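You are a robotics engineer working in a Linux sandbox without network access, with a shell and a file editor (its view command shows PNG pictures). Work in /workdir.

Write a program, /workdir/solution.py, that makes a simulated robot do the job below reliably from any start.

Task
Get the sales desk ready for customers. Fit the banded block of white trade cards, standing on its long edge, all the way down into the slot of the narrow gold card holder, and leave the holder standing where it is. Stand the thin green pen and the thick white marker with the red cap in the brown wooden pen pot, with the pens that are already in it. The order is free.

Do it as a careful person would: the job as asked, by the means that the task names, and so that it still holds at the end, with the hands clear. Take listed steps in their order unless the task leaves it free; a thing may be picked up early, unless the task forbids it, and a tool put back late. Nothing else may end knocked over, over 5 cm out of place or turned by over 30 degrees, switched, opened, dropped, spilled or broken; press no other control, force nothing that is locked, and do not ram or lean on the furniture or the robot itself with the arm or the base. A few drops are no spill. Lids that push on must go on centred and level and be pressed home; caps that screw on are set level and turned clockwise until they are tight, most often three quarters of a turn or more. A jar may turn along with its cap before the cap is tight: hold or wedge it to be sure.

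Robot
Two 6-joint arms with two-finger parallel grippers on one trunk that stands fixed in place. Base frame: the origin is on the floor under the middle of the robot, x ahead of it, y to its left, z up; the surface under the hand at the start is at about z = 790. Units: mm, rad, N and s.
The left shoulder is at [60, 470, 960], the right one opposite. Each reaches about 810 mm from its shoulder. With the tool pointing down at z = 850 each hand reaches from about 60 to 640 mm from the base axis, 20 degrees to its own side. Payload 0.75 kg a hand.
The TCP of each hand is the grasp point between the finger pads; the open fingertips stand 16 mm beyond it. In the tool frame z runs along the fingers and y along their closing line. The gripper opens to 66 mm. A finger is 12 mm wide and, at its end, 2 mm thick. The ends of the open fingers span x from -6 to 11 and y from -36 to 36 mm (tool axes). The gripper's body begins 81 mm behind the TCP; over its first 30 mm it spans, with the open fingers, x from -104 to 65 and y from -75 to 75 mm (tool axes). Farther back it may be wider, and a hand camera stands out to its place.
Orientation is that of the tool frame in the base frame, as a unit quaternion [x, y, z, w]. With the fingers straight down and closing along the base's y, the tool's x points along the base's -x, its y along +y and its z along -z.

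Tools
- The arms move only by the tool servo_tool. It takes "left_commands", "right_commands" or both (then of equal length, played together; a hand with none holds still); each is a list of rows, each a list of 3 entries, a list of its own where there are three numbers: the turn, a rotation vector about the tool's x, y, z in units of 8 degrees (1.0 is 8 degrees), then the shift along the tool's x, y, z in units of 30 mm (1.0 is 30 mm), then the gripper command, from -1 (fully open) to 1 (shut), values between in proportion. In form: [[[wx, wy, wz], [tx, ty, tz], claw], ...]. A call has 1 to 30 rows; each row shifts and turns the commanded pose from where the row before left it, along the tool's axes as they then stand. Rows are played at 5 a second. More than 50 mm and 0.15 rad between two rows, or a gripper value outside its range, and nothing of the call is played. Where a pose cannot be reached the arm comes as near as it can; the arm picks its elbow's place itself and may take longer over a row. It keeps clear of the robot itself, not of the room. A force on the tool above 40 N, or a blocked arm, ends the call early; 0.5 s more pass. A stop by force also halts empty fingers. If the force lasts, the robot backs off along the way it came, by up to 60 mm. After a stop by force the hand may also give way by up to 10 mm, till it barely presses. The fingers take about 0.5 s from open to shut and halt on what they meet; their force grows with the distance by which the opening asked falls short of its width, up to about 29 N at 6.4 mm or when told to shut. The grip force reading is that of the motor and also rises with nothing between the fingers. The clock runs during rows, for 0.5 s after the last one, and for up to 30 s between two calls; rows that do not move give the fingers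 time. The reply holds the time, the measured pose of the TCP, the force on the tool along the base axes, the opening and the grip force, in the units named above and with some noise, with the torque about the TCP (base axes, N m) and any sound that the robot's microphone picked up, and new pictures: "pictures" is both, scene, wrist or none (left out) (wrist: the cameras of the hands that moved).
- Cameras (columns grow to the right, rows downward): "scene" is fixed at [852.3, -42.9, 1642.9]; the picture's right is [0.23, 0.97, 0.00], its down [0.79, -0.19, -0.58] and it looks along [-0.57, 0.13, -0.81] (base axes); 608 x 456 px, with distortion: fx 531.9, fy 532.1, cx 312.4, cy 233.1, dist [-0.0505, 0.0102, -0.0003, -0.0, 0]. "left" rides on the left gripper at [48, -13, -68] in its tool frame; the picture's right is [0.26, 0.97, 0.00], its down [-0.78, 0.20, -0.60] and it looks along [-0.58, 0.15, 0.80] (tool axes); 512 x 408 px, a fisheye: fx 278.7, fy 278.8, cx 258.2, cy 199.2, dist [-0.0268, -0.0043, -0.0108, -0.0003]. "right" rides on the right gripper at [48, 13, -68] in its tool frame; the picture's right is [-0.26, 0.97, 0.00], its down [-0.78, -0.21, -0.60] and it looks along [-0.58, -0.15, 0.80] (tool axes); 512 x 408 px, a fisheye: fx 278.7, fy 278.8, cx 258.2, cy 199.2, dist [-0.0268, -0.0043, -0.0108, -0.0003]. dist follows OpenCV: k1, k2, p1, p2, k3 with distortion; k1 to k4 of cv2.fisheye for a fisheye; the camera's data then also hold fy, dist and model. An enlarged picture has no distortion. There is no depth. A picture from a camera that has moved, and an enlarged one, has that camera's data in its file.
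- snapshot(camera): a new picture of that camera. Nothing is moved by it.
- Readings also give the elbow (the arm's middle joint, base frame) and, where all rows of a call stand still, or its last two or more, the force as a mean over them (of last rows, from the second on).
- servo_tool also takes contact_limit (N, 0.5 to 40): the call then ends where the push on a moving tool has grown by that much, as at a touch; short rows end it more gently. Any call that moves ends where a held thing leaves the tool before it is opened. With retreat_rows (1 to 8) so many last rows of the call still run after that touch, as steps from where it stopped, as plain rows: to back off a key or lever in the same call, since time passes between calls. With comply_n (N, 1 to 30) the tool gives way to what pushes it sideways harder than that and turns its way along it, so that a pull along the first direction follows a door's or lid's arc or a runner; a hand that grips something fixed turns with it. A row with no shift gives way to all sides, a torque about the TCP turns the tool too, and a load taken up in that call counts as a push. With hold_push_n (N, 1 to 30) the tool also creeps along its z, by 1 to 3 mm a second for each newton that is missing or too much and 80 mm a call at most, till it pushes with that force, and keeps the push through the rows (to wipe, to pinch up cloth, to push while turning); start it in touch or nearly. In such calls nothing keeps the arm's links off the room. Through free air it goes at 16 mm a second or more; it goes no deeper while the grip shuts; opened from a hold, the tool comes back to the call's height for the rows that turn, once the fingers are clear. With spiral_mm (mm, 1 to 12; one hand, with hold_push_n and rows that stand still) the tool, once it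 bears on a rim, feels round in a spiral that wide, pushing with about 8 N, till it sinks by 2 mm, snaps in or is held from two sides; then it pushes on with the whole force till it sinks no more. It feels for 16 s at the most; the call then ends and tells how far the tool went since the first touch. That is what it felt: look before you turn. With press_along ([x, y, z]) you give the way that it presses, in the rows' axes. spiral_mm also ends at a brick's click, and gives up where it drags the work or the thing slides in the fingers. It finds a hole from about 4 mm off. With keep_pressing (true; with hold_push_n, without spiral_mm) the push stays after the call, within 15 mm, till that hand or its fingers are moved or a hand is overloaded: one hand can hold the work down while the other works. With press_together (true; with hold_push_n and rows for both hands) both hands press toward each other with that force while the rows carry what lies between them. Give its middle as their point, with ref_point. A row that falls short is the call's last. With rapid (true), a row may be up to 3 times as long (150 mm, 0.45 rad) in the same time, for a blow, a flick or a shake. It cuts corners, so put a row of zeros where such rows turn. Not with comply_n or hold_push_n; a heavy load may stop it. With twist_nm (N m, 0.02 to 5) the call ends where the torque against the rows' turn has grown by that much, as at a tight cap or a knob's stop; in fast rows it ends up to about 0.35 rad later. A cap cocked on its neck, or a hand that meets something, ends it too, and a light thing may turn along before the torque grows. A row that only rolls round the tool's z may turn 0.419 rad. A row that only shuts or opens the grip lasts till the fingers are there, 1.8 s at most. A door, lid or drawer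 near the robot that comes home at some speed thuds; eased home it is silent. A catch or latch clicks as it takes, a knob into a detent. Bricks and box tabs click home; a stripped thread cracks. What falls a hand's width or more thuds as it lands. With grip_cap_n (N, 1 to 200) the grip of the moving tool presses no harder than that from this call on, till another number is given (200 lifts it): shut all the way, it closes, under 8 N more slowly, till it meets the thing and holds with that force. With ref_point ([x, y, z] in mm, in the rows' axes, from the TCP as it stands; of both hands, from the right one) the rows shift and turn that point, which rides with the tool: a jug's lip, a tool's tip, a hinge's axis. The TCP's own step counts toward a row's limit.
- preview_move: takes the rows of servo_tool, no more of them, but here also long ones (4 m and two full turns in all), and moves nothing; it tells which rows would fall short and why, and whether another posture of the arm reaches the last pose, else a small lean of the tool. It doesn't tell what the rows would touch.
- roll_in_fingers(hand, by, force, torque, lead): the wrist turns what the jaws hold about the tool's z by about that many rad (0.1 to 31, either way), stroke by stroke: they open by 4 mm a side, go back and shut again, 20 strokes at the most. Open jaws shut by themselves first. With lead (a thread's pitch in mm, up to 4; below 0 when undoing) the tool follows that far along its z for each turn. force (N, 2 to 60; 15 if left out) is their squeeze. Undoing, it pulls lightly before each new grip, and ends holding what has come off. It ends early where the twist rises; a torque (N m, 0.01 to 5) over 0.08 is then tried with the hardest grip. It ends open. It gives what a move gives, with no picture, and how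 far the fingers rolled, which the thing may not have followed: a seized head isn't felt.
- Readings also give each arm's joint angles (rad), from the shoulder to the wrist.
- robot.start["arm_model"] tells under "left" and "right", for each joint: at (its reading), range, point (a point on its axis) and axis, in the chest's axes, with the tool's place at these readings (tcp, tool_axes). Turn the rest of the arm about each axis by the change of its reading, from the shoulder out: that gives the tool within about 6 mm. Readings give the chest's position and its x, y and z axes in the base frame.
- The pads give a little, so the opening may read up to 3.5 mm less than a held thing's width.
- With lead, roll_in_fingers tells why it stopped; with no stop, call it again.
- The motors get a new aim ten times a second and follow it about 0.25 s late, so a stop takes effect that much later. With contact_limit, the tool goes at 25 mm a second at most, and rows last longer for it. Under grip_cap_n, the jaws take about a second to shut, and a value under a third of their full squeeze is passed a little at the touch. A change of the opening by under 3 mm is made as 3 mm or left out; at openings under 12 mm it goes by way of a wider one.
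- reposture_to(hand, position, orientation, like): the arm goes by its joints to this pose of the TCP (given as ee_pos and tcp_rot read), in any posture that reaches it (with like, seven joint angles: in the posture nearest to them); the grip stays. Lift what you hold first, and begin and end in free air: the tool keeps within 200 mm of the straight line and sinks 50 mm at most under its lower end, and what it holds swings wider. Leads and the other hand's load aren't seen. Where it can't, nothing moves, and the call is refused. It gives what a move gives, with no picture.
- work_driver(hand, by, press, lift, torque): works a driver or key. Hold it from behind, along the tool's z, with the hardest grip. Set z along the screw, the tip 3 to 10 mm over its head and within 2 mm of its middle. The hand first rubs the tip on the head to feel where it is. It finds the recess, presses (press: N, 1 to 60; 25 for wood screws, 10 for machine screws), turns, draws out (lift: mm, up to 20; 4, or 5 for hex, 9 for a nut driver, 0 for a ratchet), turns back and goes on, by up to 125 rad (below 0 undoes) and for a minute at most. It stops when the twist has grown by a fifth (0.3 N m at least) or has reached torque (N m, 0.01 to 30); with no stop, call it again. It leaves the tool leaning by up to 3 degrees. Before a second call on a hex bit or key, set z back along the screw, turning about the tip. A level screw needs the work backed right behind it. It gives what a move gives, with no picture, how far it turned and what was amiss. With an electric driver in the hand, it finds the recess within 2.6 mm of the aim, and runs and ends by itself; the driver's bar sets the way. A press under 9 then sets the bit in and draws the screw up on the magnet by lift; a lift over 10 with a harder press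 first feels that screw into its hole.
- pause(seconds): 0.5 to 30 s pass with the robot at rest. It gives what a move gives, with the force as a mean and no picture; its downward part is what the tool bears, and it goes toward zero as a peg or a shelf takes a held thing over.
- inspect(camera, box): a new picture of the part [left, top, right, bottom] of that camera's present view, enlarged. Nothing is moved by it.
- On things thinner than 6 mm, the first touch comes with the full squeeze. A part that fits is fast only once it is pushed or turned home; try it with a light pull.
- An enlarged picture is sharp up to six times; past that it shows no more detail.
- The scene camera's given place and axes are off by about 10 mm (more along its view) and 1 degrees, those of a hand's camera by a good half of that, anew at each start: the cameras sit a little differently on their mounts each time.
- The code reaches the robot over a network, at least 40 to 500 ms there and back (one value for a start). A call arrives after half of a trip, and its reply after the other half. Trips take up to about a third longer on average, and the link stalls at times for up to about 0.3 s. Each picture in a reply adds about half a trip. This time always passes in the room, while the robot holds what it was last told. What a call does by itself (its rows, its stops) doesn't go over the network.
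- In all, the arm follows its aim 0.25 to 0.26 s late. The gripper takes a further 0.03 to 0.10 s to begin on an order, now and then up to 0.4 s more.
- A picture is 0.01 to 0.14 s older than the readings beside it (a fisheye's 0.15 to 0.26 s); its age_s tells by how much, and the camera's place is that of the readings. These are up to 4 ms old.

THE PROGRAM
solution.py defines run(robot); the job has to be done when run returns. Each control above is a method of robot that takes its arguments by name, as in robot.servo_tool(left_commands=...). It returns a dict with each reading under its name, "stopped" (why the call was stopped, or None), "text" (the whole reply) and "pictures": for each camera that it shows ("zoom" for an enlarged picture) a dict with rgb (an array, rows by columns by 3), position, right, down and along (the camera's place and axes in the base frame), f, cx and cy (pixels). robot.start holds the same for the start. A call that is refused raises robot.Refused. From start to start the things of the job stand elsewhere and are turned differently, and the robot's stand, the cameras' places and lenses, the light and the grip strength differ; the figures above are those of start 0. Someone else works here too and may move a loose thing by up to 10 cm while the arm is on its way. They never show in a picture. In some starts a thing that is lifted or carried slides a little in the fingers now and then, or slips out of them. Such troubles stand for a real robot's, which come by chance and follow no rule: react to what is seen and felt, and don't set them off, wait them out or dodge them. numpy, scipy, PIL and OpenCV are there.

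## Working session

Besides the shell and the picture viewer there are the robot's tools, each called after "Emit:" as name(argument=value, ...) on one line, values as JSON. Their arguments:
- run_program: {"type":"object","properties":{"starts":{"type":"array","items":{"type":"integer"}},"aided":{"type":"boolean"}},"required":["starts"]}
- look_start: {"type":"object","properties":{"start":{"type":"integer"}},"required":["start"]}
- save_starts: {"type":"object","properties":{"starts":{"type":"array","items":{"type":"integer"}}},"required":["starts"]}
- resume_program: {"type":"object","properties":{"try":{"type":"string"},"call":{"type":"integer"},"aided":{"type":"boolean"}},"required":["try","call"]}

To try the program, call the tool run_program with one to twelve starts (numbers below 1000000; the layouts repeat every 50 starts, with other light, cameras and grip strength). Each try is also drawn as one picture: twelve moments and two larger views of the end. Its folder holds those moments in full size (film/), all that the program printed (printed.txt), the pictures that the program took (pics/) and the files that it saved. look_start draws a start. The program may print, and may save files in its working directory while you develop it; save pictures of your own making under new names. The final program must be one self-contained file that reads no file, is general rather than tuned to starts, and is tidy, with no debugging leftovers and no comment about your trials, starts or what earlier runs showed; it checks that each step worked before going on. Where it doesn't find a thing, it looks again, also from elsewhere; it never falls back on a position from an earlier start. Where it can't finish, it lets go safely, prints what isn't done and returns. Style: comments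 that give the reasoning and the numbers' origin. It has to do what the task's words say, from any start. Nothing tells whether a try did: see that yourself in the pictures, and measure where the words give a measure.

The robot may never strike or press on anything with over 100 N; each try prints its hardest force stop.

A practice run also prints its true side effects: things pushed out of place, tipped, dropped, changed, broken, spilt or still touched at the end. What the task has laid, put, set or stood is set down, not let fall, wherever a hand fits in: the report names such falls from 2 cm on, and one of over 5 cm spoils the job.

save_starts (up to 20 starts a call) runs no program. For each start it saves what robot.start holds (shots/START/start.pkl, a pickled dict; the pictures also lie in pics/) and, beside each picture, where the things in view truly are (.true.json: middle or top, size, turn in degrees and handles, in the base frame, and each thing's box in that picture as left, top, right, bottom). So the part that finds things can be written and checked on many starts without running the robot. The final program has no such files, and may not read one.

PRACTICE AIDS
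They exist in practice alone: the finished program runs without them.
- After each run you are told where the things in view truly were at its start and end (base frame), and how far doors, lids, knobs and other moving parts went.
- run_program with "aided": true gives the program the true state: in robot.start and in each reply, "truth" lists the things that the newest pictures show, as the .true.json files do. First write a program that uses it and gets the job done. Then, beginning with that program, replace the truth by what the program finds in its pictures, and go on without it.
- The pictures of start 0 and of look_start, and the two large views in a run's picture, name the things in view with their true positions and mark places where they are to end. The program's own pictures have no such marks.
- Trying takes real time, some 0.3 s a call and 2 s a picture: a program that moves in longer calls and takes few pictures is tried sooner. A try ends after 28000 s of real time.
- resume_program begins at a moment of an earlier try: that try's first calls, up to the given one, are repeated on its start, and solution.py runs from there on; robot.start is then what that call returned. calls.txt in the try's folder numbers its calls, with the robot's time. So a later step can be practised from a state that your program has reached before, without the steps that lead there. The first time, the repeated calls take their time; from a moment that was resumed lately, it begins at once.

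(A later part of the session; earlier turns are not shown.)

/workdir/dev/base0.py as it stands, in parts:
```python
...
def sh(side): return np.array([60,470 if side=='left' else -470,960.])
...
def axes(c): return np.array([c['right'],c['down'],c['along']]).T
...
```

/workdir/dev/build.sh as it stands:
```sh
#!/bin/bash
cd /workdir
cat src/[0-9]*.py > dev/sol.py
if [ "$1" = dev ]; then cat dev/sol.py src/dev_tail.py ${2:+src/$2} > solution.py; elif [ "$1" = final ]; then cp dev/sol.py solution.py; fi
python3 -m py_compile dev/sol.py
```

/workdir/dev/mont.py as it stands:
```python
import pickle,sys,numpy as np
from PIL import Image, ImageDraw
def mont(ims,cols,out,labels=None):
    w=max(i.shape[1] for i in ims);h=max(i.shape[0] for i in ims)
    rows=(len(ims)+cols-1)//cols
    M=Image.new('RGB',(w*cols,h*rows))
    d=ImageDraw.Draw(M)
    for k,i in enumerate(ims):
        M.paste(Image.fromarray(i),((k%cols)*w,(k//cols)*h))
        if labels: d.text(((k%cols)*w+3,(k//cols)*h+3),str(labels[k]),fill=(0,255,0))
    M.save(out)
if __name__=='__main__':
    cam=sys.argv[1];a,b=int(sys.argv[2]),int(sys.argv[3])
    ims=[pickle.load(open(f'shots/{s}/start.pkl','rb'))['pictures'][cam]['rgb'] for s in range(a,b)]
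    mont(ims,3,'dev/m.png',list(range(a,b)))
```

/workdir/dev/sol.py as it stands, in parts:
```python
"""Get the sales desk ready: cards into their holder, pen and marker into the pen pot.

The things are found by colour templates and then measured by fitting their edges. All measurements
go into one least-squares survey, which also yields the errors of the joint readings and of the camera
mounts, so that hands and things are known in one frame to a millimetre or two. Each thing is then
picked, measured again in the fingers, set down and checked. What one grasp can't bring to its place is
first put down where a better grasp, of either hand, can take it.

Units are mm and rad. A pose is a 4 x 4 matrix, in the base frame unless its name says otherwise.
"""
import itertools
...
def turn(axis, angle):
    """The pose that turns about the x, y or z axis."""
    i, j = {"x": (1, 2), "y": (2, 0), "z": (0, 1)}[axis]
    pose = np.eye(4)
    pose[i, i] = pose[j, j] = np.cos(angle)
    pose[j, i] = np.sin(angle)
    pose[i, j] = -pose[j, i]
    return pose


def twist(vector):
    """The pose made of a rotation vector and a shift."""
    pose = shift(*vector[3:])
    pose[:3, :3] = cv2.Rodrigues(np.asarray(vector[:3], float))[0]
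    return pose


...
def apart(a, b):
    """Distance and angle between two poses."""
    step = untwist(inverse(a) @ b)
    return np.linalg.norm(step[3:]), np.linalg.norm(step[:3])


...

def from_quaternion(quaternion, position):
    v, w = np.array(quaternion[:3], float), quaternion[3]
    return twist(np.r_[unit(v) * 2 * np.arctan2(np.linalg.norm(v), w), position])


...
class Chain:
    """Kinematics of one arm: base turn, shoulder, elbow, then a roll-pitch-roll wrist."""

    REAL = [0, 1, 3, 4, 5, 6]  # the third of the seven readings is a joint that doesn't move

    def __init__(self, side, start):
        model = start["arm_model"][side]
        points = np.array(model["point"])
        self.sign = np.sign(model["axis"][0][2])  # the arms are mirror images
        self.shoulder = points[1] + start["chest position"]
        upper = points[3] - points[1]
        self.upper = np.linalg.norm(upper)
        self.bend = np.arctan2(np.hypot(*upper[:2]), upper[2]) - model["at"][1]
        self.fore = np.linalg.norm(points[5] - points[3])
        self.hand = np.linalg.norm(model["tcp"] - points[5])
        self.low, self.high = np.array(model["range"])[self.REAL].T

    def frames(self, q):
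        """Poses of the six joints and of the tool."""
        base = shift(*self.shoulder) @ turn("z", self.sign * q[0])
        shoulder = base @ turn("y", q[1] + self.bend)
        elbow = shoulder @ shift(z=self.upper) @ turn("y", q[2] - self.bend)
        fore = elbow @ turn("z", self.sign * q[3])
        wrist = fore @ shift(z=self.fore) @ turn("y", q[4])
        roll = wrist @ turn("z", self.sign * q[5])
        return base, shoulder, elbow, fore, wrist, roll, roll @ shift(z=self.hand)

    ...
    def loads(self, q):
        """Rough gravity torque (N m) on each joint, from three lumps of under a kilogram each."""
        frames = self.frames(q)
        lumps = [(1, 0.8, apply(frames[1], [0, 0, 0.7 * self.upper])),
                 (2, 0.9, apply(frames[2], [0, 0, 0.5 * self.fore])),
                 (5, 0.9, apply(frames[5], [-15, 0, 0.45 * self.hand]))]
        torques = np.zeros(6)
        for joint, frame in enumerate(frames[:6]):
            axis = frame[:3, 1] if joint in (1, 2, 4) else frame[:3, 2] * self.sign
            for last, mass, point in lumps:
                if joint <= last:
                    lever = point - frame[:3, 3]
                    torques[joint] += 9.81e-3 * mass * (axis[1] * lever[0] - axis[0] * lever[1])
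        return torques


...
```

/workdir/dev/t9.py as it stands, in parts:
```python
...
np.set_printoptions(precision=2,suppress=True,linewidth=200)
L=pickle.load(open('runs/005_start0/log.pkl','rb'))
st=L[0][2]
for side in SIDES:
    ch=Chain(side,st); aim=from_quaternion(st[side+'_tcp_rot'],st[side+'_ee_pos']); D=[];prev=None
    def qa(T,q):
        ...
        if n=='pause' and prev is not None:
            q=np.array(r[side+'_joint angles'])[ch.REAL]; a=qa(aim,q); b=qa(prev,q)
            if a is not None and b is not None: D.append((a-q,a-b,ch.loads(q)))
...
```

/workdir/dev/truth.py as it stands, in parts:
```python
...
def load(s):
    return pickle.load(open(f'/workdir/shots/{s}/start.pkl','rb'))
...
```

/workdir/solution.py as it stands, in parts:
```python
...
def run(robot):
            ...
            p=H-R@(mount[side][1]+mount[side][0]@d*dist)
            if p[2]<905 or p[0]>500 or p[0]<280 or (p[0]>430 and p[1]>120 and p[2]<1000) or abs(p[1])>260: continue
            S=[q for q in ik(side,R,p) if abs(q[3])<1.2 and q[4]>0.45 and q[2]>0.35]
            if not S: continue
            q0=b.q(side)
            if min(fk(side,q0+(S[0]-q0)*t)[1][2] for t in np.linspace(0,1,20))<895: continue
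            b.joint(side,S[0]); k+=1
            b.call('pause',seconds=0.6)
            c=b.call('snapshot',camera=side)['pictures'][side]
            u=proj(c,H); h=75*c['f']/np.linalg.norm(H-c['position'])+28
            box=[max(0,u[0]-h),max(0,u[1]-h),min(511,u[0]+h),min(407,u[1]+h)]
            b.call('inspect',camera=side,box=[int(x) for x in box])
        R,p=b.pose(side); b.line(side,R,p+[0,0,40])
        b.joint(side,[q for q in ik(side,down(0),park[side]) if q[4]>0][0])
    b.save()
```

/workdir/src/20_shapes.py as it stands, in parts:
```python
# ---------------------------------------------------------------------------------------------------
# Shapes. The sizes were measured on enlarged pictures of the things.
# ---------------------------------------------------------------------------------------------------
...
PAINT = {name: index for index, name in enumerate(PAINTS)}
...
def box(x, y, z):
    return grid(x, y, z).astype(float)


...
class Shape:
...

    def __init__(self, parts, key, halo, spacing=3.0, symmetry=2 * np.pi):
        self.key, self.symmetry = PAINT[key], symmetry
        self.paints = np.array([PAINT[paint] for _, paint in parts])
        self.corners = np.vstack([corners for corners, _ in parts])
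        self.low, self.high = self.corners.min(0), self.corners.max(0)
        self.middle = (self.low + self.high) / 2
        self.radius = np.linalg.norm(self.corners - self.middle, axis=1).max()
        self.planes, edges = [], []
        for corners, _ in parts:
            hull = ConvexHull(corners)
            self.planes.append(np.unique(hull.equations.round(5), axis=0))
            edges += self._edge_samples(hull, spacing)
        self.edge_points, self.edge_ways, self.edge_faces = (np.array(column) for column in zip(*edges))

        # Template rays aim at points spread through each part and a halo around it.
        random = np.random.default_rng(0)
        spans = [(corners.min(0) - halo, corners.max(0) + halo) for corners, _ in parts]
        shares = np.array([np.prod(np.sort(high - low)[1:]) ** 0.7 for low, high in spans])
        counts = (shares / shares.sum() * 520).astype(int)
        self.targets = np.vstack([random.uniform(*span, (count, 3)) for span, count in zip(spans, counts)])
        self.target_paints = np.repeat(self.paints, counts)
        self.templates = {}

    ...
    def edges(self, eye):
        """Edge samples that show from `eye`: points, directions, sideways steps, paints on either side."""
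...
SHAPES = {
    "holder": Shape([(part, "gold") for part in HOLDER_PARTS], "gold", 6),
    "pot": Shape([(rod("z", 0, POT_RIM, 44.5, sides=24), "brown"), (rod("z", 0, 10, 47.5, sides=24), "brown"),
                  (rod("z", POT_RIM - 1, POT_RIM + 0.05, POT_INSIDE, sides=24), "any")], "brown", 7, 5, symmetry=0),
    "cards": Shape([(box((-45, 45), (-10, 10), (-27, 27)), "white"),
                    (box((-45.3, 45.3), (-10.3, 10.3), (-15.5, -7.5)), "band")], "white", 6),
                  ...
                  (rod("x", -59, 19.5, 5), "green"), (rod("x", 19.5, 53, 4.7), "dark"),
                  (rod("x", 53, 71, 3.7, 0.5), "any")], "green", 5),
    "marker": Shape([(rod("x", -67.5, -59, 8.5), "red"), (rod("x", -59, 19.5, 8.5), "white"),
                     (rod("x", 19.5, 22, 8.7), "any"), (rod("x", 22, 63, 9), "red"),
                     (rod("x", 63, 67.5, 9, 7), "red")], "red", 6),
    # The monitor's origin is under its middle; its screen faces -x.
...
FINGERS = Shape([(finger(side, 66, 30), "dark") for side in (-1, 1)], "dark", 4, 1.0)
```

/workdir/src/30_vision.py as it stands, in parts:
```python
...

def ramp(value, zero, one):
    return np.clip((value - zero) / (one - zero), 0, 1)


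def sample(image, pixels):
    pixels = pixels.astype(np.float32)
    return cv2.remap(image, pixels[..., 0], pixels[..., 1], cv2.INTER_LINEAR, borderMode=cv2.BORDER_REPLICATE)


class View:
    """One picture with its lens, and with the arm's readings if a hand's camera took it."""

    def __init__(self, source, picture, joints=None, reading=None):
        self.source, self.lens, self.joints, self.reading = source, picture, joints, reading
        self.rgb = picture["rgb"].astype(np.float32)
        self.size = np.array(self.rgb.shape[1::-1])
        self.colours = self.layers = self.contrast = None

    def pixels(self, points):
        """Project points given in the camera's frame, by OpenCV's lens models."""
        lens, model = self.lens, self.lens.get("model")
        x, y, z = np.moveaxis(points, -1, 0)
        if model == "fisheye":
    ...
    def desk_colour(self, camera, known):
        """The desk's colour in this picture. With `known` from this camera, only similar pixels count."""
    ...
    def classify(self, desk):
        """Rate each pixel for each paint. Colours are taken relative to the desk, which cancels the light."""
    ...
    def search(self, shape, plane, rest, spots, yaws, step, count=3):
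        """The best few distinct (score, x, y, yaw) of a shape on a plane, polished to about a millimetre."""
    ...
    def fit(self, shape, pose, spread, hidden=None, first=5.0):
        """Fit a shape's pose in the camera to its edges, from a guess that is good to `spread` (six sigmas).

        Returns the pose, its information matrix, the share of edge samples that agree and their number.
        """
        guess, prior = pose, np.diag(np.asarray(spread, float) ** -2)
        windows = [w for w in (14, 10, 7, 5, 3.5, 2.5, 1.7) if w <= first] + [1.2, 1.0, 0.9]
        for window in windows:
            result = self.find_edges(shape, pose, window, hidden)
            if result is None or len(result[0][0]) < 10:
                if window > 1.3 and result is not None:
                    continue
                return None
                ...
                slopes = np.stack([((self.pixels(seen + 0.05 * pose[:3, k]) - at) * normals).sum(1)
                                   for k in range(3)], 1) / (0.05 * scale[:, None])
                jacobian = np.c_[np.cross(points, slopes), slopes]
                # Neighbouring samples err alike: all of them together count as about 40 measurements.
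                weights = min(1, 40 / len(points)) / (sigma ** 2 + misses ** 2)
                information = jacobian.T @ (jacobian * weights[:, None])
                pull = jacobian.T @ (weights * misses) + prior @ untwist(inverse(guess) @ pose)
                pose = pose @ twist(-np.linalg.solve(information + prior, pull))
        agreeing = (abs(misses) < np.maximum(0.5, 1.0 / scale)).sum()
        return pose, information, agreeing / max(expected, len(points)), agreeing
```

View /workdir/dev/m.png

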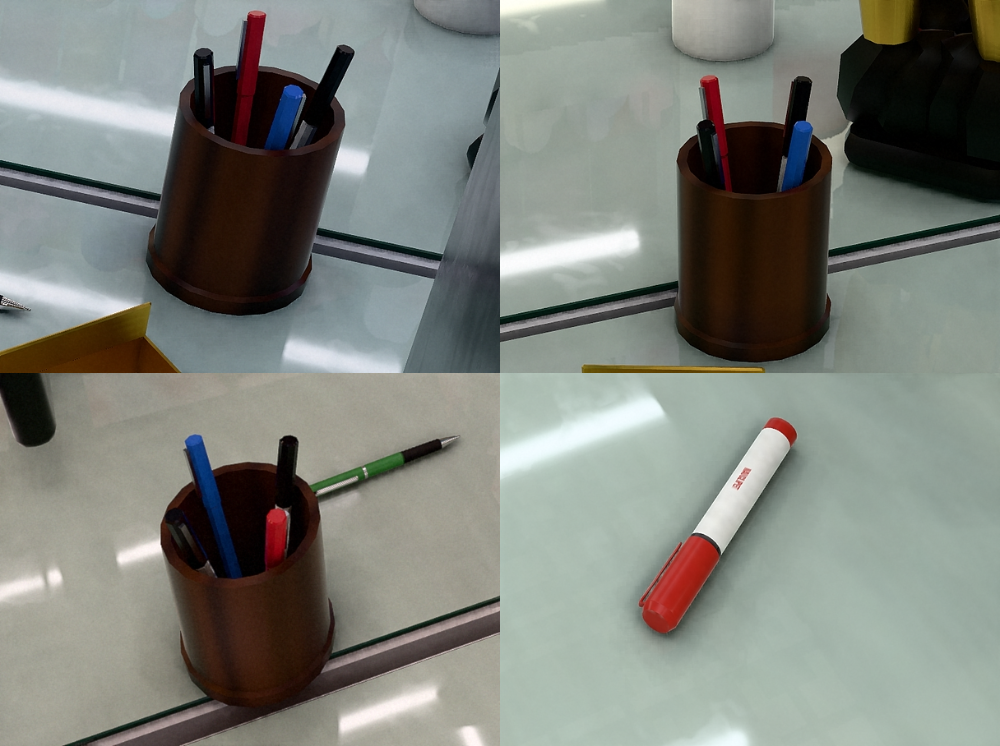

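```bash
cd /workdir; cat > src/10_geometry.py <<'EOF'
"""Get the sales desk ready: cards into their holder, pen and marker into the pen pot.

The things are found by colour templates and then measured by fitting their edges. All measurements
go into one least-squares survey, which also yields the errors of the joint readings and of the camera
mounts, so that hands and things are known in one frame to a millimetre or two. Each thing is then
picked, measured again in the fingers, set down and checked. What one grasp can't bring to its place is
first put down where a better grasp, of either hand, can take it.

Units are mm and rad. A pose is a 4 x 4 matrix, in the base frame unless its name says otherwise.
"""
import itertools
from collections import namedtuple

import cv2
import numpy as np
from scipy.linalg import block_diag
from scipy.spatial import ConvexHull

DEG = np.pi / 180
DESK = 790.0  # height of the desk top, from the robot's description
SIDES = ("left", "right")
OTHER = {"left": "right", "right": "left"}


class Setback(Exception):
    """A step didn't work. The thing it concerns is looked for again and the step is planned anew."""


# ---------------------------------------------------------------------------------------------------
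# Poses. Most helpers also take stacks of them.
# ---------------------------------------------------------------------------------------------------

def shift(x=0.0, y=0.0, z=0.0):
    pose = np.zeros((*np.broadcast(x, y, z).shape, 4, 4)) + np.eye(4)
    pose[..., 0, 3], pose[..., 1, 3], pose[..., 2, 3] = x, y, z
    return pose


def turn(axis, angle):
    """The pose that turns about the x, y or z axis."""
    i, j = {"x": (1, 2), "y": (2, 0), "z": (0, 1)}[axis]
    pose = np.zeros((*np.shape(angle), 4, 4)) + np.eye(4)
    pose[..., i, i] = pose[..., j, j] = np.cos(angle)
    pose[..., j, i] = np.sin(angle)
    pose[..., i, j] = -pose[..., j, i]
    return pose


def twist(vector):
    """The pose made of a rotation vector and a shift."""
    pose = shift(*vector[3:])
    pose[:3, :3] = cv2.Rodrigues(np.asarray(vector[:3], float))[0]
    return pose


def untwist(pose):
    return np.r_[cv2.Rodrigues(np.ascontiguousarray(pose[:3, :3]))[0].ravel(), pose[:3, 3]]


def adjoint(pose):
    """Maps a small twist in the pose's own frame to the same motion in the base frame."""
    x, y, z = pose[:3, 3]
    result = np.zeros((6, 6))
    result[:3, :3] = result[3:, 3:] = pose[:3, :3]
    result[3:, :3] = np.array([[0, -z, y], [z, 0, -x], [-y, x, 0]]) @ pose[:3, :3]
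    return result


def inverse(pose):
    result = pose.copy()
    result[..., :3, :3] = np.swapaxes(pose[..., :3, :3], -1, -2)
    result[..., :3, 3] = -(result[..., :3, :3] @ pose[..., :3, 3:])[..., 0]
    return result


def apply(pose, points):
    points = np.asarray(points)
    origin = pose[..., :3, 3] if points.ndim == 1 else pose[..., None, :3, 3]
    return points @ np.swapaxes(pose[..., :3, :3], -1, -2) + origin


def planar(x, y, yaw):
    return shift(x, y) @ turn("z", yaw)


def apart(a, b):
    """Distance and angle between two poses."""
    step = untwist(inverse(a) @ b)
    return np.linalg.norm(step[3:]), np.linalg.norm(step[:3])


def line(a, b, step):
    """Poses from a (left out) to b, at most `step` mm and a matching angle apart."""
    whole = untwist(inverse(a) @ b)
    count = int(max(np.linalg.norm(whole[3:]), 250 * np.linalg.norm(whole[:3])) / step) + 1
    return np.array([a @ twist(whole * (k + 1) / count) for k in range(count)])


def unit(vectors):
    return vectors / (np.linalg.norm(vectors, axis=-1, keepdims=True) + 1e-12)


def wrap(angle):
    return (angle + np.pi) % (2 * np.pi) - np.pi


def ramp(value, zero, one):
    return np.clip((value - zero) / (one - zero), 0, 1)


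def from_quaternion(quaternion, position):
    v, w = np.array(quaternion[:3], float), quaternion[3]
    return twist(np.r_[unit(v) * 2 * np.arctan2(np.linalg.norm(v), w), position])


def to_quaternion(pose):
    vector = untwist(pose)[:3]
    half = np.linalg.norm(vector) / 2
    return [*(unit(vector) * np.sin(half)).tolist(), float(np.cos(half))]


def grid(*axes):
    return np.stack(np.meshgrid(*axes, indexing="ij"), -1).reshape(-1, len(axes)).astype(float)


def around(half_width, step):
    count = int(half_width / step + 1e-9)
    return np.arange(-count, count + 1) * step


def circle(step):
    return np.arange(0, 360, step) * DEG


class Chain:
    """Kinematics of one arm: base turn, shoulder, elbow, then a roll-pitch-roll wrist."""

    REAL = [0, 1, 3, 4, 5, 6]  # the third of the seven readings is a joint that doesn't move

    def __init__(self, side, start):
        model = start["arm_model"][side]
        points = np.array(model["point"])
        self.sign = np.sign(model["axis"][0][2])  # the arms are mirror images
        self.shoulder = points[1] + start["chest position"]
        upper = points[3] - points[1]
        self.upper = np.linalg.norm(upper)
        self.bend = np.arctan2(np.hypot(*upper[:2]), upper[2]) - model["at"][1]
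        self.fore = np.linalg.norm(points[5] - points[3])
        self.hand = np.linalg.norm(model["tcp"] - points[5])
        self.low, self.high = np.array(model["range"])[self.REAL].T

    def frames(self, joints):
        """Poses of the six joints and of the tool."""
        q = np.moveaxis(joints, -1, 0)
        base = shift(*self.shoulder) @ turn("z", self.sign * q[0])
        shoulder = base @ turn("y", q[1] + self.bend)
        elbow = shoulder @ shift(z=self.upper) @ turn("y", q[2] - self.bend)
        fore = elbow @ turn("z", self.sign * q[3])
        wrist = fore @ shift(z=self.fore) @ turn("y", q[4])
        roll = wrist @ turn("z", self.sign * q[5])
        return base, shoulder, elbow, fore, wrist, roll, roll @ shift(z=self.hand)

    def tool(self, joints):
        return self.frames(joints)[-1]

    def screws(self, frames):
        """One column per joint: the twist of the hand for a unit turn of that joint."""
        return np.array([adjoint(frame)[:, 1] if joint in (1, 2, 4) else adjoint(frame)[:, 2] * self.sign
                         for joint, frame in enumerate(frames[:6])]).T

    def solve(self, poses):
        """The two elbow-up postures for each tool pose, and how awkward each is (inf where it can't be had)."""
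        wrist = poses[..., :3, 3] - poses[..., :3, 2] * self.hand - self.shoulder
        reach = np.linalg.norm(wrist, axis=-1)
        heading = np.arctan2(wrist[..., 1], wrist[..., 0])
        slope = np.arctan2(np.hypot(wrist[..., 0], wrist[..., 1]), wrist[..., 2])
        excess = self.upper ** 2 - self.fore ** 2
        upper = slope - np.arccos(np.clip((reach ** 2 + excess) / (2 * self.upper * reach), -1, 1))
        fore = slope + np.arccos(np.clip((reach ** 2 - excess) / (2 * self.fore * reach), -1, 1))
        m = turn("y", -fore) @ turn("z", -heading) @ poses
        postures = np.stack([np.stack([self.sign * heading, upper - self.bend, fore - upper + self.bend,
                                       self.sign * np.arctan2(flip * m[..., 1, 2], flip * m[..., 0, 2]),
                                       flip * np.arccos(np.clip(m[..., 2, 2], -1, 1)),
                                       self.sign * np.arctan2(flip * m[..., 2, 1], -flip * m[..., 2, 0])], -1)
                             for flip in (1, -1)], -2)
        # A stretched elbow, a straight wrist and a joint near its stop leave no room for corrections.
        spare = (self.upper + self.fore - reach)[..., None]
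        room = np.minimum(postures - self.low, self.high - postures).min(-1)
        cost = 3 * ramp(spare, 35, 4) ** 2 + 3 * ramp(room, 0.35, 0.05) ** 2
        cost += 5 * ramp(abs(postures[..., 4]), 0.5, 0.15) ** 2 + 0.35 * abs(postures[..., 3])
        return postures, np.where((spare > 2) & (room > 0.03), cost, np.inf)

    def nearest(self, pose, joints):
        postures, _ = self.solve(pose)
        return postures[abs(postures - joints).sum(1).argmin()]

    def loads(self, joints):
        """Rough gravity torque (N m) on each joint, from three lumps of under a kilogram each."""
        frames = self.frames(joints)
        screws, torques = self.screws(frames), np.zeros(6)
        for last, mass, point in ((1, 0.8, [0, 0, 0.7 * self.upper]), (2, 0.9, [0, 0, 0.5 * self.fore]),
                                  (5, 0.9, [-15, 0, 0.45 * self.hand])):
            x, y, _ = apply(frames[last], point)
            torques[:last + 1] -= 9.81e-3 * mass * (screws[5] + screws[0] * y - screws[1] * x)[:last + 1]
        return torques


EOF
python3 - <<'EOF'
import re
p='/workdir/src/20_shapes.py'; s=open(p).read()
s=s.replace("    return grid(x, y, z).astype(float)\n","    return grid(x, y, z)\n")
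s=s.replace("def __init__(self, parts, key, halo, spacing=3.0, symmetry=2 * np.pi):\n        self.key, self.symmetry = PAINT[key], symmetry\n",
"def __init__(self, parts, key, halo, spacing=3.0, round_about=None):\n        self.key, self.round_about = PAINT[key], round_about  # the axis (0 to 2) that a round thing turns about\n")
s=s.replace('"brown", 7, 5, symmetry=0)','"brown", 7, 5, 2)').replace('"green", 5),','"green", 5, 3, 0),').replace('"red", 6),','"red", 6, 3, 0),')
open(p,'w').write(s)
p='/workdir/src/30_vision.py'; s=open(p).read()
s=s.replace('''def ramp(value, zero, one):
    return np.clip((value - zero) / (one - zero), 0, 1)


''','')
s=s.replace('''    """One picture with its lens, and with the arm's readings if a hand's camera took it."""

    def __init__(self, source, picture, joints=None, reading=None):
        self.source, self.lens, self.joints, self.reading = source, picture, joints, reading
''','''    """One picture with its lens and with the stances that the arms had when it was taken."""

    def __init__(self, source, picture, stances):
        self.source, self.lens, self.stances = source, picture, stances
''')
s=s.replace('''        Returns the pose, its information matrix, the share of edge samples that agree and their number.
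''','''        `hidden` tells which points in the camera's frame the robot covers. `first` is the widest window.
''')
s=s.replace('''        agreeing = (abs(misses) < np.maximum(0.5, 1.0 / scale)).sum()
        return pose, information, agreeing / max(expected, len(points)), agreeing
''','''        agreeing = (abs(misses) < np.maximum(0.5, 1.0 / scale)).sum()
        # The survey has its own prior, so the pull of this one is taken out of the result again.
        bias = np.linalg.solve(information + 0.05 * prior, -prior @ untwist(inverse(guess) @ pose))
        if shape.round_about is not None:
            information[shape.round_about] = information[:, shape.round_about] = 0
        return Fit(pose, bias, information, agreeing / max(expected, len(points)), agreeing)


''')
s=s.replace('''def sample(image, pixels):''','''# A shape's pose in a camera, with the share and the number of its edge samples that agree with it.
Fit = namedtuple("Fit", "pose bias information share count")


def sample(image, pixels):''')
open(p,'w').write(s)
EOF
cat > src/40_survey.py <<'EOF'
# ---------------------------------------------------------------------------------------------------
# The survey: one least-squares estimate of all that the readings and the camera data get wrong
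# ---------------------------------------------------------------------------------------------------

# A pose known up to a small twist (its block of unknowns), in the room or riding on the hand of `side`.
Frame = namedtuple("Frame", "guess block side")
# An arm's joint readings, and the block of unknowns for the play that its joints have in this posture.
Stance = namedtuple("Stance", "joints play")
Sighting = namedtuple("Sighting", "camera thing stances fit weight")


def spread(degrees, millimetres):
    """Six sigmas, for the turns about and the shifts along a frame's axes."""
    return np.r_[np.broadcast_to(degrees, 3) * DEG, np.broadcast_to(millimetres, 3)]


class Survey:
    def __init__(self, chains):
        self.chains, self.sightings = chains, []
        self.values, self.sigmas, self.covariance = np.zeros(0), np.zeros(0), np.zeros((0, 0))
        # Six joints that each err by 1.5 degrees give the 2 to 6 degrees that the hand is said to be off.
        self.offsets = {side: self.block(np.full(6, 1.5 * DEG)) for side in SIDES}
        # The links also bend under their weight; the light wrist bends more per N m than the shoulder.
        self.sags = {side: self.block(np.array([0.01, 0.05, 0.05, 0.3, 0.3, 0.3]) * DEG) for side in SIDES}

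    def block(self, sigmas):
        start = len(self.values)
        self.values, self.sigmas = np.r_[self.values, np.zeros(len(sigmas))], np.r_[self.sigmas, sigmas]
        self.covariance = block_diag(self.covariance, np.diag(np.square(sigmas)))
        return slice(start, len(self.values))

    def frame(self, guess, sigmas, side=None):
        return Frame(guess, self.block(sigmas), side)

    def play(self):
        return self.block(np.array([0.08, 0.08, 0.08, 0.25, 0.2, 0.5]) * DEG)

    def error(self, side, joints, play=None):
        """What has to be added to the joint readings to get the true angles."""
        error = self.values[self.offsets[side]] + self.values[self.sags[side]] * self.chains[side].loads(joints)
        return error if play is None else error + self.values[play]

    def local(self, frame):
        return frame.guess @ twist(self.values[frame.block])

    def locate(self, frame, stances):
        """A frame's pose, and the twist by which each unknown moves it."""
        pose, slopes = self.local(frame), np.zeros((6, len(self.values)))
        if frame.side:
            chain, (joints, play) = self.chains[frame.side], stances[frame.side]
            frames = chain.frames(joints + self.error(frame.side, joints, play))
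            slopes[:, self.offsets[frame.side]] = slopes[:, play] = chain.screws(frames)
            slopes[:, self.sags[frame.side]] = slopes[:, play] * chain.loads(joints)
            pose = frames[-1] @ pose
        slopes[:, frame.block] = adjoint(pose)
        return pose, slopes

    def relate(self, camera, thing, stances):
        """A thing's pose in a camera, and the twist, in the thing's axes, by which each unknown changes it."""
        (eye, eye_slopes), (pose, slopes) = self.locate(camera, stances), self.locate(thing, stances)
        return inverse(eye) @ pose, adjoint(inverse(pose)) @ (slopes - eye_slopes)

    def expect(self, camera, thing, stances):
        """A thing's pose in a camera, with its six sigmas."""
        pose, slopes = self.relate(camera, thing, stances)
        return pose, np.sqrt(np.diag(slopes @ self.covariance @ slopes.T))

    def residual(self, sighting):
        pose, slopes = self.relate(sighting.camera, sighting.thing, sighting.stances)
        return untwist(inverse(sighting.fit.pose) @ pose) + sighting.fit.bias, slopes

    def sighting(self, camera, thing, stances, fit):
        # The shapes are good to about 0.3 mm and 0.3 degrees, and their size (hence the range) to 0.6 %.
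        eye = inverse(fit.pose)[:3, 3]
        noise = np.diag(spread(0.3, 0.3) ** 2)
        noise[3:, 3:] += np.outer(eye, eye) * 0.006 ** 2
        weight = np.linalg.solve(np.eye(6) + fit.information @ noise, fit.information)
        return Sighting(camera, thing, stances, fit, weight)

    def surprise(self, sighting):
        """The squared distance, in sigmas, of a sighting from what the survey expects."""
        miss, slopes = self.residual(sighting)
        doubt = np.eye(6) + sighting.weight @ slopes @ self.covariance @ slopes.T
        return miss @ np.linalg.solve(doubt, sighting.weight @ miss)

    def add(self, sighting):
        """Take a sighting in by Gauss-Newton steps. Those that disagree with the rest then count less."""
        self.sightings.append(sighting)
        for step in range(3):
            rows, weighted, misses = [], [], []
            for each in self.sightings:
                miss, slopes = self.residual(each)
                trust = 1 if step == 0 and each is sighting else 1 / (1 + (miss @ each.weight @ miss / 25) ** 2)
                rows.append(slopes * self.sigmas)
                weighted.append(trust * each.weight @ rows[-1])
                misses.append(miss)
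            weighted = np.vstack(weighted)
            scaled = np.linalg.inv(np.vstack(rows).T @ weighted + np.eye(len(self.values)))
            self.values -= self.sigmas * (scaled @ (weighted.T @ np.concatenate(misses) + self.values / self.sigmas))
        self.covariance = scaled * np.outer(self.sigmas, self.sigmas)


EOF
cat > dev/t10.py <<'EOF'
import sys,pickle,time;sys.path.insert(0,'/workdir/dev')
from sol import *
from mont import mont
np.set_printoptions(precision=2,suppress=True,linewidth=200)
L=pickle.load(open('runs/005_start0/log.pkl','rb'))
st=L[0][2]
def campose(c):
    T=shift(*c['position']);u,_,vt=np.linalg.svd(np.array([c['right'],c['down'],c['along']]).T);T[:3,:3]=u@vt;return T
chains={s:Chain(s,st) for s in SIDES};S=Survey(chains)
cams={s:S.frame(inverse(from_quaternion(st[s+'_tcp_rot'],st[s+'_ee_pos']))@campose(st['pictures'][s]),spread(0.7,5),s) for s in SIDES}
H=S.frame(shift(z=DESK)@planar(410,70,np.pi+.03),spread([.1,.1,4],[20,20,.3]))
fing={s:S.frame(np.eye(4),spread(.01,.01),s) for s in SIDES}
def overlay(v,sh,pose):
    im=v.rgb.astype(np.uint8).copy(); p=v.pixels(apply(pose,sh.edges(inverse(pose)[:3,3])[0]))
    for x,y in p: cv2.circle(im,(int(x*16),int(y*16)),10,(0,255,255),-1,cv2.LINE_AA,4)
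    return im
ims=[]
for s in SIDES:
    stn={a:Stance(np.array(st[a+'_joint angles'])[Chain.REAL],S.play()) for a in SIDES}
    v=View(s,st['pictures'][s],stn);C=S.locate(cams[s],stn)[0];v.classify(v.desk_colour(C,None))
    P,sg=S.expect(cams[s],fing[s],stn)
    f=v.fit(FINGERS,P,sg+spread(.1,.3),first=7)
    if f: print(s,'fingers',f.share,f.count,untwist(inverse(P)@f.pose)); ims.append(overlay(v,FINGERS,f.pose)); S.add(S.sighting(cams[s],fing[s],stn,f))
desk={}
for n,k,r in L[1:]:
    if n not in('inspect','snapshot'): continue
    s=k['camera'];stn={a:Stance(np.array(r['state'][a+'_joint angles'])[Chain.REAL],S.play() if a==s and n=='inspect' else None) for a in SIDES}
    if n=='snapshot': continue
    t0=time.time()
    v=View(s,r['pictures']['zoom'],stn);C=S.locate(cams[s],stn)[0];v.classify(v.desk_colour(C,None))
    P,sg=S.expect(cams[s],H,stn);sh=SHAPES['holder']
    reach=3*max(sg[3:])+6
    F=v.search(sh,P,np.eye(4),grid(around(reach,4),around(reach,4)),around(3*sg[2]+3*DEG,6*DEG)+0,4,1)[0]
    f=v.fit(sh,P@planar(*F[1:]),1.5*sg+spread(1,2))
    if f is None: print(s,'none',F);continue
    g=S.sighting(cams[s],H,stn,f);d=S.surprise(g)
    t1=time.time()
    if f.share>.4 and d<60: S.add(g)
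    e=untwist(inverse(P)@f.pose)
    print(s,f'score {F[0]:.2f} share {f.share:.2f} n {f.count} surprise {d:.0f} miss',e[:3]/DEG,e[3:],'H',S.local(H)[:2,3],f'{t1-t0:.1f} {time.time()-t1:.1f}')
    if len(ims)<6: ims.append(overlay(v,sh,f.pose))
for s in SIDES: print(S.values[S.offsets[s]]/DEG,S.values[S.sags[s]]/DEG,S.local(cams[s])[:3,3])
mont(ims,3,'dev/m.png')
EOF
export OMP_NUM_THREADS=1; dev/build.sh && timeout 300 python3 dev/t10.py
```

```text
left fingers 0.5356125356125356 188 [-0.    0.    0.01  9.37  1.15 -1.59]
right fingers 0.5775862068965517 201 [ 0.01  0.   -0.    1.64 -4.48  1.23]
left score 0.87 share 0.94 n 338 surprise 2 miss [-0.35  1.68 -1.38] [-4.05 -2.26 -6.88] H [403.4   72.62] 0.3 0.0
left score 0.87 share 0.99 n 364 surprise 6 miss [-0.58  1.23 -0.06] [ 2.9  -3.02  3.31] H [399.75  73.59] 0.2 0.0
left score 0.74 share 0.92 n 273 surprise 8 miss [-0.67  1.65 -0.18] [-0.74 -0.11  1.38] H [396.63  74.53] 0.1 0.0
left score 0.95 share 0.98 n 291 surprise 7 miss [-0.19  1.37  0.48] [ 0.02  0.21 -1.12] H [395.39  74.19] 0.1 0.0
left score 0.69 share 0.96 n 180 surprise 2 miss [-0.62 -0.16  0.3 ] [-0.66 -1.31 -0.15] H [395.53  73.93] 0.1 0.0
left score 0.97 share 0.88 n 361 surprise 55 miss [ 3.49 -0.   -0.13] [0.29 2.85 3.14] H [395.68  74.26] 0.1 0.0
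left score 0.98 share 0.88 n 288 surprise 1 miss [ 0.33 -0.27 -0.16] [ 0.44 -0.3  -0.25] H [395.73  74.32] 0.1 0.0
left score 0.96 share 0.99 n 235 surprise 0 miss [ 0.19  0.2  -0.03] [0.08 1.31 0.82] H [395.72  74.31] 0.1 0.0
left score 0.94 share 0.99 n 440 surprise 1 miss [-0.27  0.1  -0.06] [ 1.19 -0.2   0.81] H [395.86  74.12] 0.1 0.0
left score 0.76 share 0.95 n 247 surprise 1 miss [-0.45  0.03  0.14] [ 0.02 -0.25  0.3 ] H [395.86  73.94] 0.1 0.0
left score 0.88 share 0.85 n 301 surprise 34 miss [-1.25  2.58 -0.13] [-1.84 -1.8  -1.91] H [395.38  74.14] 0.1 0.0
left score 0.92 share 0.93 n 339 surprise 2 miss [-0.25  0.46  0.43] [-1.56 -0.83 -0.1 ] H [395.54  73.99] 0.1 0.0
left score 0.95 share 0.79 n 258 surprise 7 miss [ 1.28  0.09 -0.  ] [-1.03  1.6   2.22] H [395.52  74.37] 0.1 0.0
left score 0.91 share 0.91 n 327 surprise 6 miss [-0.14  0.8   0.57] [-0.44 -1.24 -2.04] H [395.62  74.14] 0.1 0.0
left score 0.84 share 0.86 n 314 surprise 12 miss [-0.45  1.51  0.47] [-1.44 -1.05 -1.33] H [395.23  74.19] 0.1 0.0
left score 0.79 share 0.89 n 248 surprise 17 miss [-1.79  0.07  0.19] [ 3.11 -1.67 -1.63] H [395.16  73.83] 0.1 0.0
left score 0.94 share 0.94 n 303 surprise 1 miss [ 0.23  0.13 -0.1 ] [1.17 0.99 0.77] H [395.09  73.87] 0.1 0.0
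left score 0.97 share 0.92 n 294 surprise 4 miss [0.31 0.69 0.53] [ 0.01  0.73 -0.76] H [395.07  73.68] 0.2 0.0
left score 0.89 share 0.84 n 263 surprise 1 miss [-0.19 -0.24 -0.01] [ 0.52 -0.88 -0.54] H [395.17  73.69] 0.1 0.0
left score 0.97 share 0.98 n 316 surprise 2 miss [0.04 0.54 0.13] [ 0.84 -0.22 -0.54] H [395.1   73.64] 0.1 0.0
left score 0.97 share 1.00 n 324 surprise 2 miss [ 0.38 -0.02 -0.25] [ 2.02 -0.11  0.32] H [395.06  73.65] 0.1 0.0
left score 0.90 share 0.69 n 262 surprise 281 miss [ 7.01 -0.06  0.14] [-0.33  5.26  1.22] H [395.06  73.65] 0.1 0.0
left score 0.58 share 0.97 n 251 surprise 1 miss [-0.15  0.12 -0.14] [ 0.02 -0.77 -1.41] H [395.11  73.65] 0.1 0.0
left score 0.93 share 0.96 n 295 surprise 1 miss [ 0.39 -0.14  0.02] [1.29 0.65 0.38] H [395.12  73.65] 0.1 0.1
left score 0.86 share 0.85 n 202 surprise 3 miss [ 0.39 -0.48 -0.11] [-0.67  0.18  1.81] H [395.24  73.64] 0.1 0.0
left score 0.90 share 0.88 n 240 surprise 5 miss [-0.87 -0.13  0.38] [ 0.48 -2.02 -0.88] H [395.36  73.56] 0.1 0.1
left score 0.91 share 0.80 n 400 surprise 9 miss [-0.68  0.25 -0.19] [-4.07 -0.04 -2.63] H [395.31  73.61] 0.1 0.1
left score 0.90 share 0.70 n 225 surprise 25 miss [-1.17 -0.06  0.16] [-6.65 -2.48 -2.82] H [395.51  73.46] 0.1 0.1
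left score 0.69 share 0.95 n 215 surprise 2 miss [-0.33 -0.02 -0.11] [-0.99  0.36 -1.23] H [395.56  73.39] 0.1 0.1
left score 0.81 share 1.00 n 204 surprise 2 miss [-0.27  0.87  0.07] [-0.82  0.58  0.95] H [395.57  73.34] 0.1 0.1
right score 0.89 share 0.87 n 312 surprise 4 miss [-0.21  1.57 -2.99] [-7.19 -0.94 -1.48] H [390.69  69.4 ] 0.2 0.1
right score 0.79 share 0.85 n 176 surprise 21 miss [ 1.47 -1.62  0.7 ] [-8.05  3.98  0.43] H [392.1   70.79] 0.1 0.1
right score 0.94 share 0.95 n 357 surprise 18 miss [ 0.37 -2.11  0.2 ] [-0.2   2.48 -1.34] H [397.46  75.19] 0.1 0.1
right score 0.95 share 0.84 n 324 surprise 13 miss [-0.61  0.53 -0.83] [ 2.05 -3.68 -1.8 ] H [396.72  75.05] 0.1 0.1
right score 0.92 share 0.79 n 247 surprise 26 miss [-2.78  1.26  0.16] [-1.95 -3.87 -3.26] H [393.48  72.35] 0.1 0.1
right score 0.71 share 0.62 n 274 surprise 176 miss [-6.04  0.26  0.32] [ 2.28 -6.07  0.81] H [393.48  72.35] 0.1 0.0
right score 0.95 share 0.96 n 295 surprise 7 miss [ 0.55 -0.55  0.16] [-0.53 -0.47  3.05] H [396.46  74.9 ] 0.1 0.1
right score 0.98 share 0.88 n 314 surprise 7 miss [ 0.85 -0.3  -0.73] [-3.76  2.7  -1.53] H [396.99  75.57] 0.1 0.1
right score 0.92 share 0.57 n 252 surprise 107 miss [ 5.58 -0.06  0.36] [-3.65  5.45 -1.83] H [396.99  75.57] 0.1 0.0
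right score 0.90 share 0.89 n 286 surprise 4 miss [ 0.16 -0.47  0.29] [-0.61 -0.83  1.67] H [397.92  76.43] 0.1 0.1
right score 0.88 share 0.95 n 261 surprise 0 miss [ 0.21 -0.1  -0.03] [0.26 0.3  0.27] H [398.   76.5] 0.1 0.1
right score 0.74 share 0.93 n 228 surprise 1 miss [ 0.11  0.01 -0.32] [-0.75  1.27 -0.1 ] H [397.8  76.4] 0.1 0.1
right score 0.95 share 0.85 n 270 surprise 2 miss [ 0.48 -0.16  0.24] [-0.98  0.38  0.04] H [398.06  76.7 ] 0.1 0.1
right score 0.97 share 0.89 n 331 surprise 1 miss [-0.2  -0.37  0.15] [-0.03 -0.24 -0.39] H [398.14  76.7 ] 0.1 0.1
right score 0.57 share 0.78 n 190 surprise 108 miss [-0.32 -2.63  4.37] [ 5.39  0.55 -1.  ] H [398.14  76.7 ] 0.2 0.0
right score 0.92 share 0.96 n 428 surprise 2 miss [-0.52  0.2   0.13] [ 0.03 -0.69  0.03] H [397.85  76.45] 0.1 0.1
[-0.98 -0.57  0.35  2.61  1.75 -0.73] [0.   0.   0.   0.48 0.03 0.03] [ 36.55 -13.43 -65.82]
[ 0.84 -0.54  0.72 -0.85 -0.55 -0.63] [ 0.    0.03  0.    0.13 -0.05  0.01] [ 46.33  17.44 -69.5 ]
```

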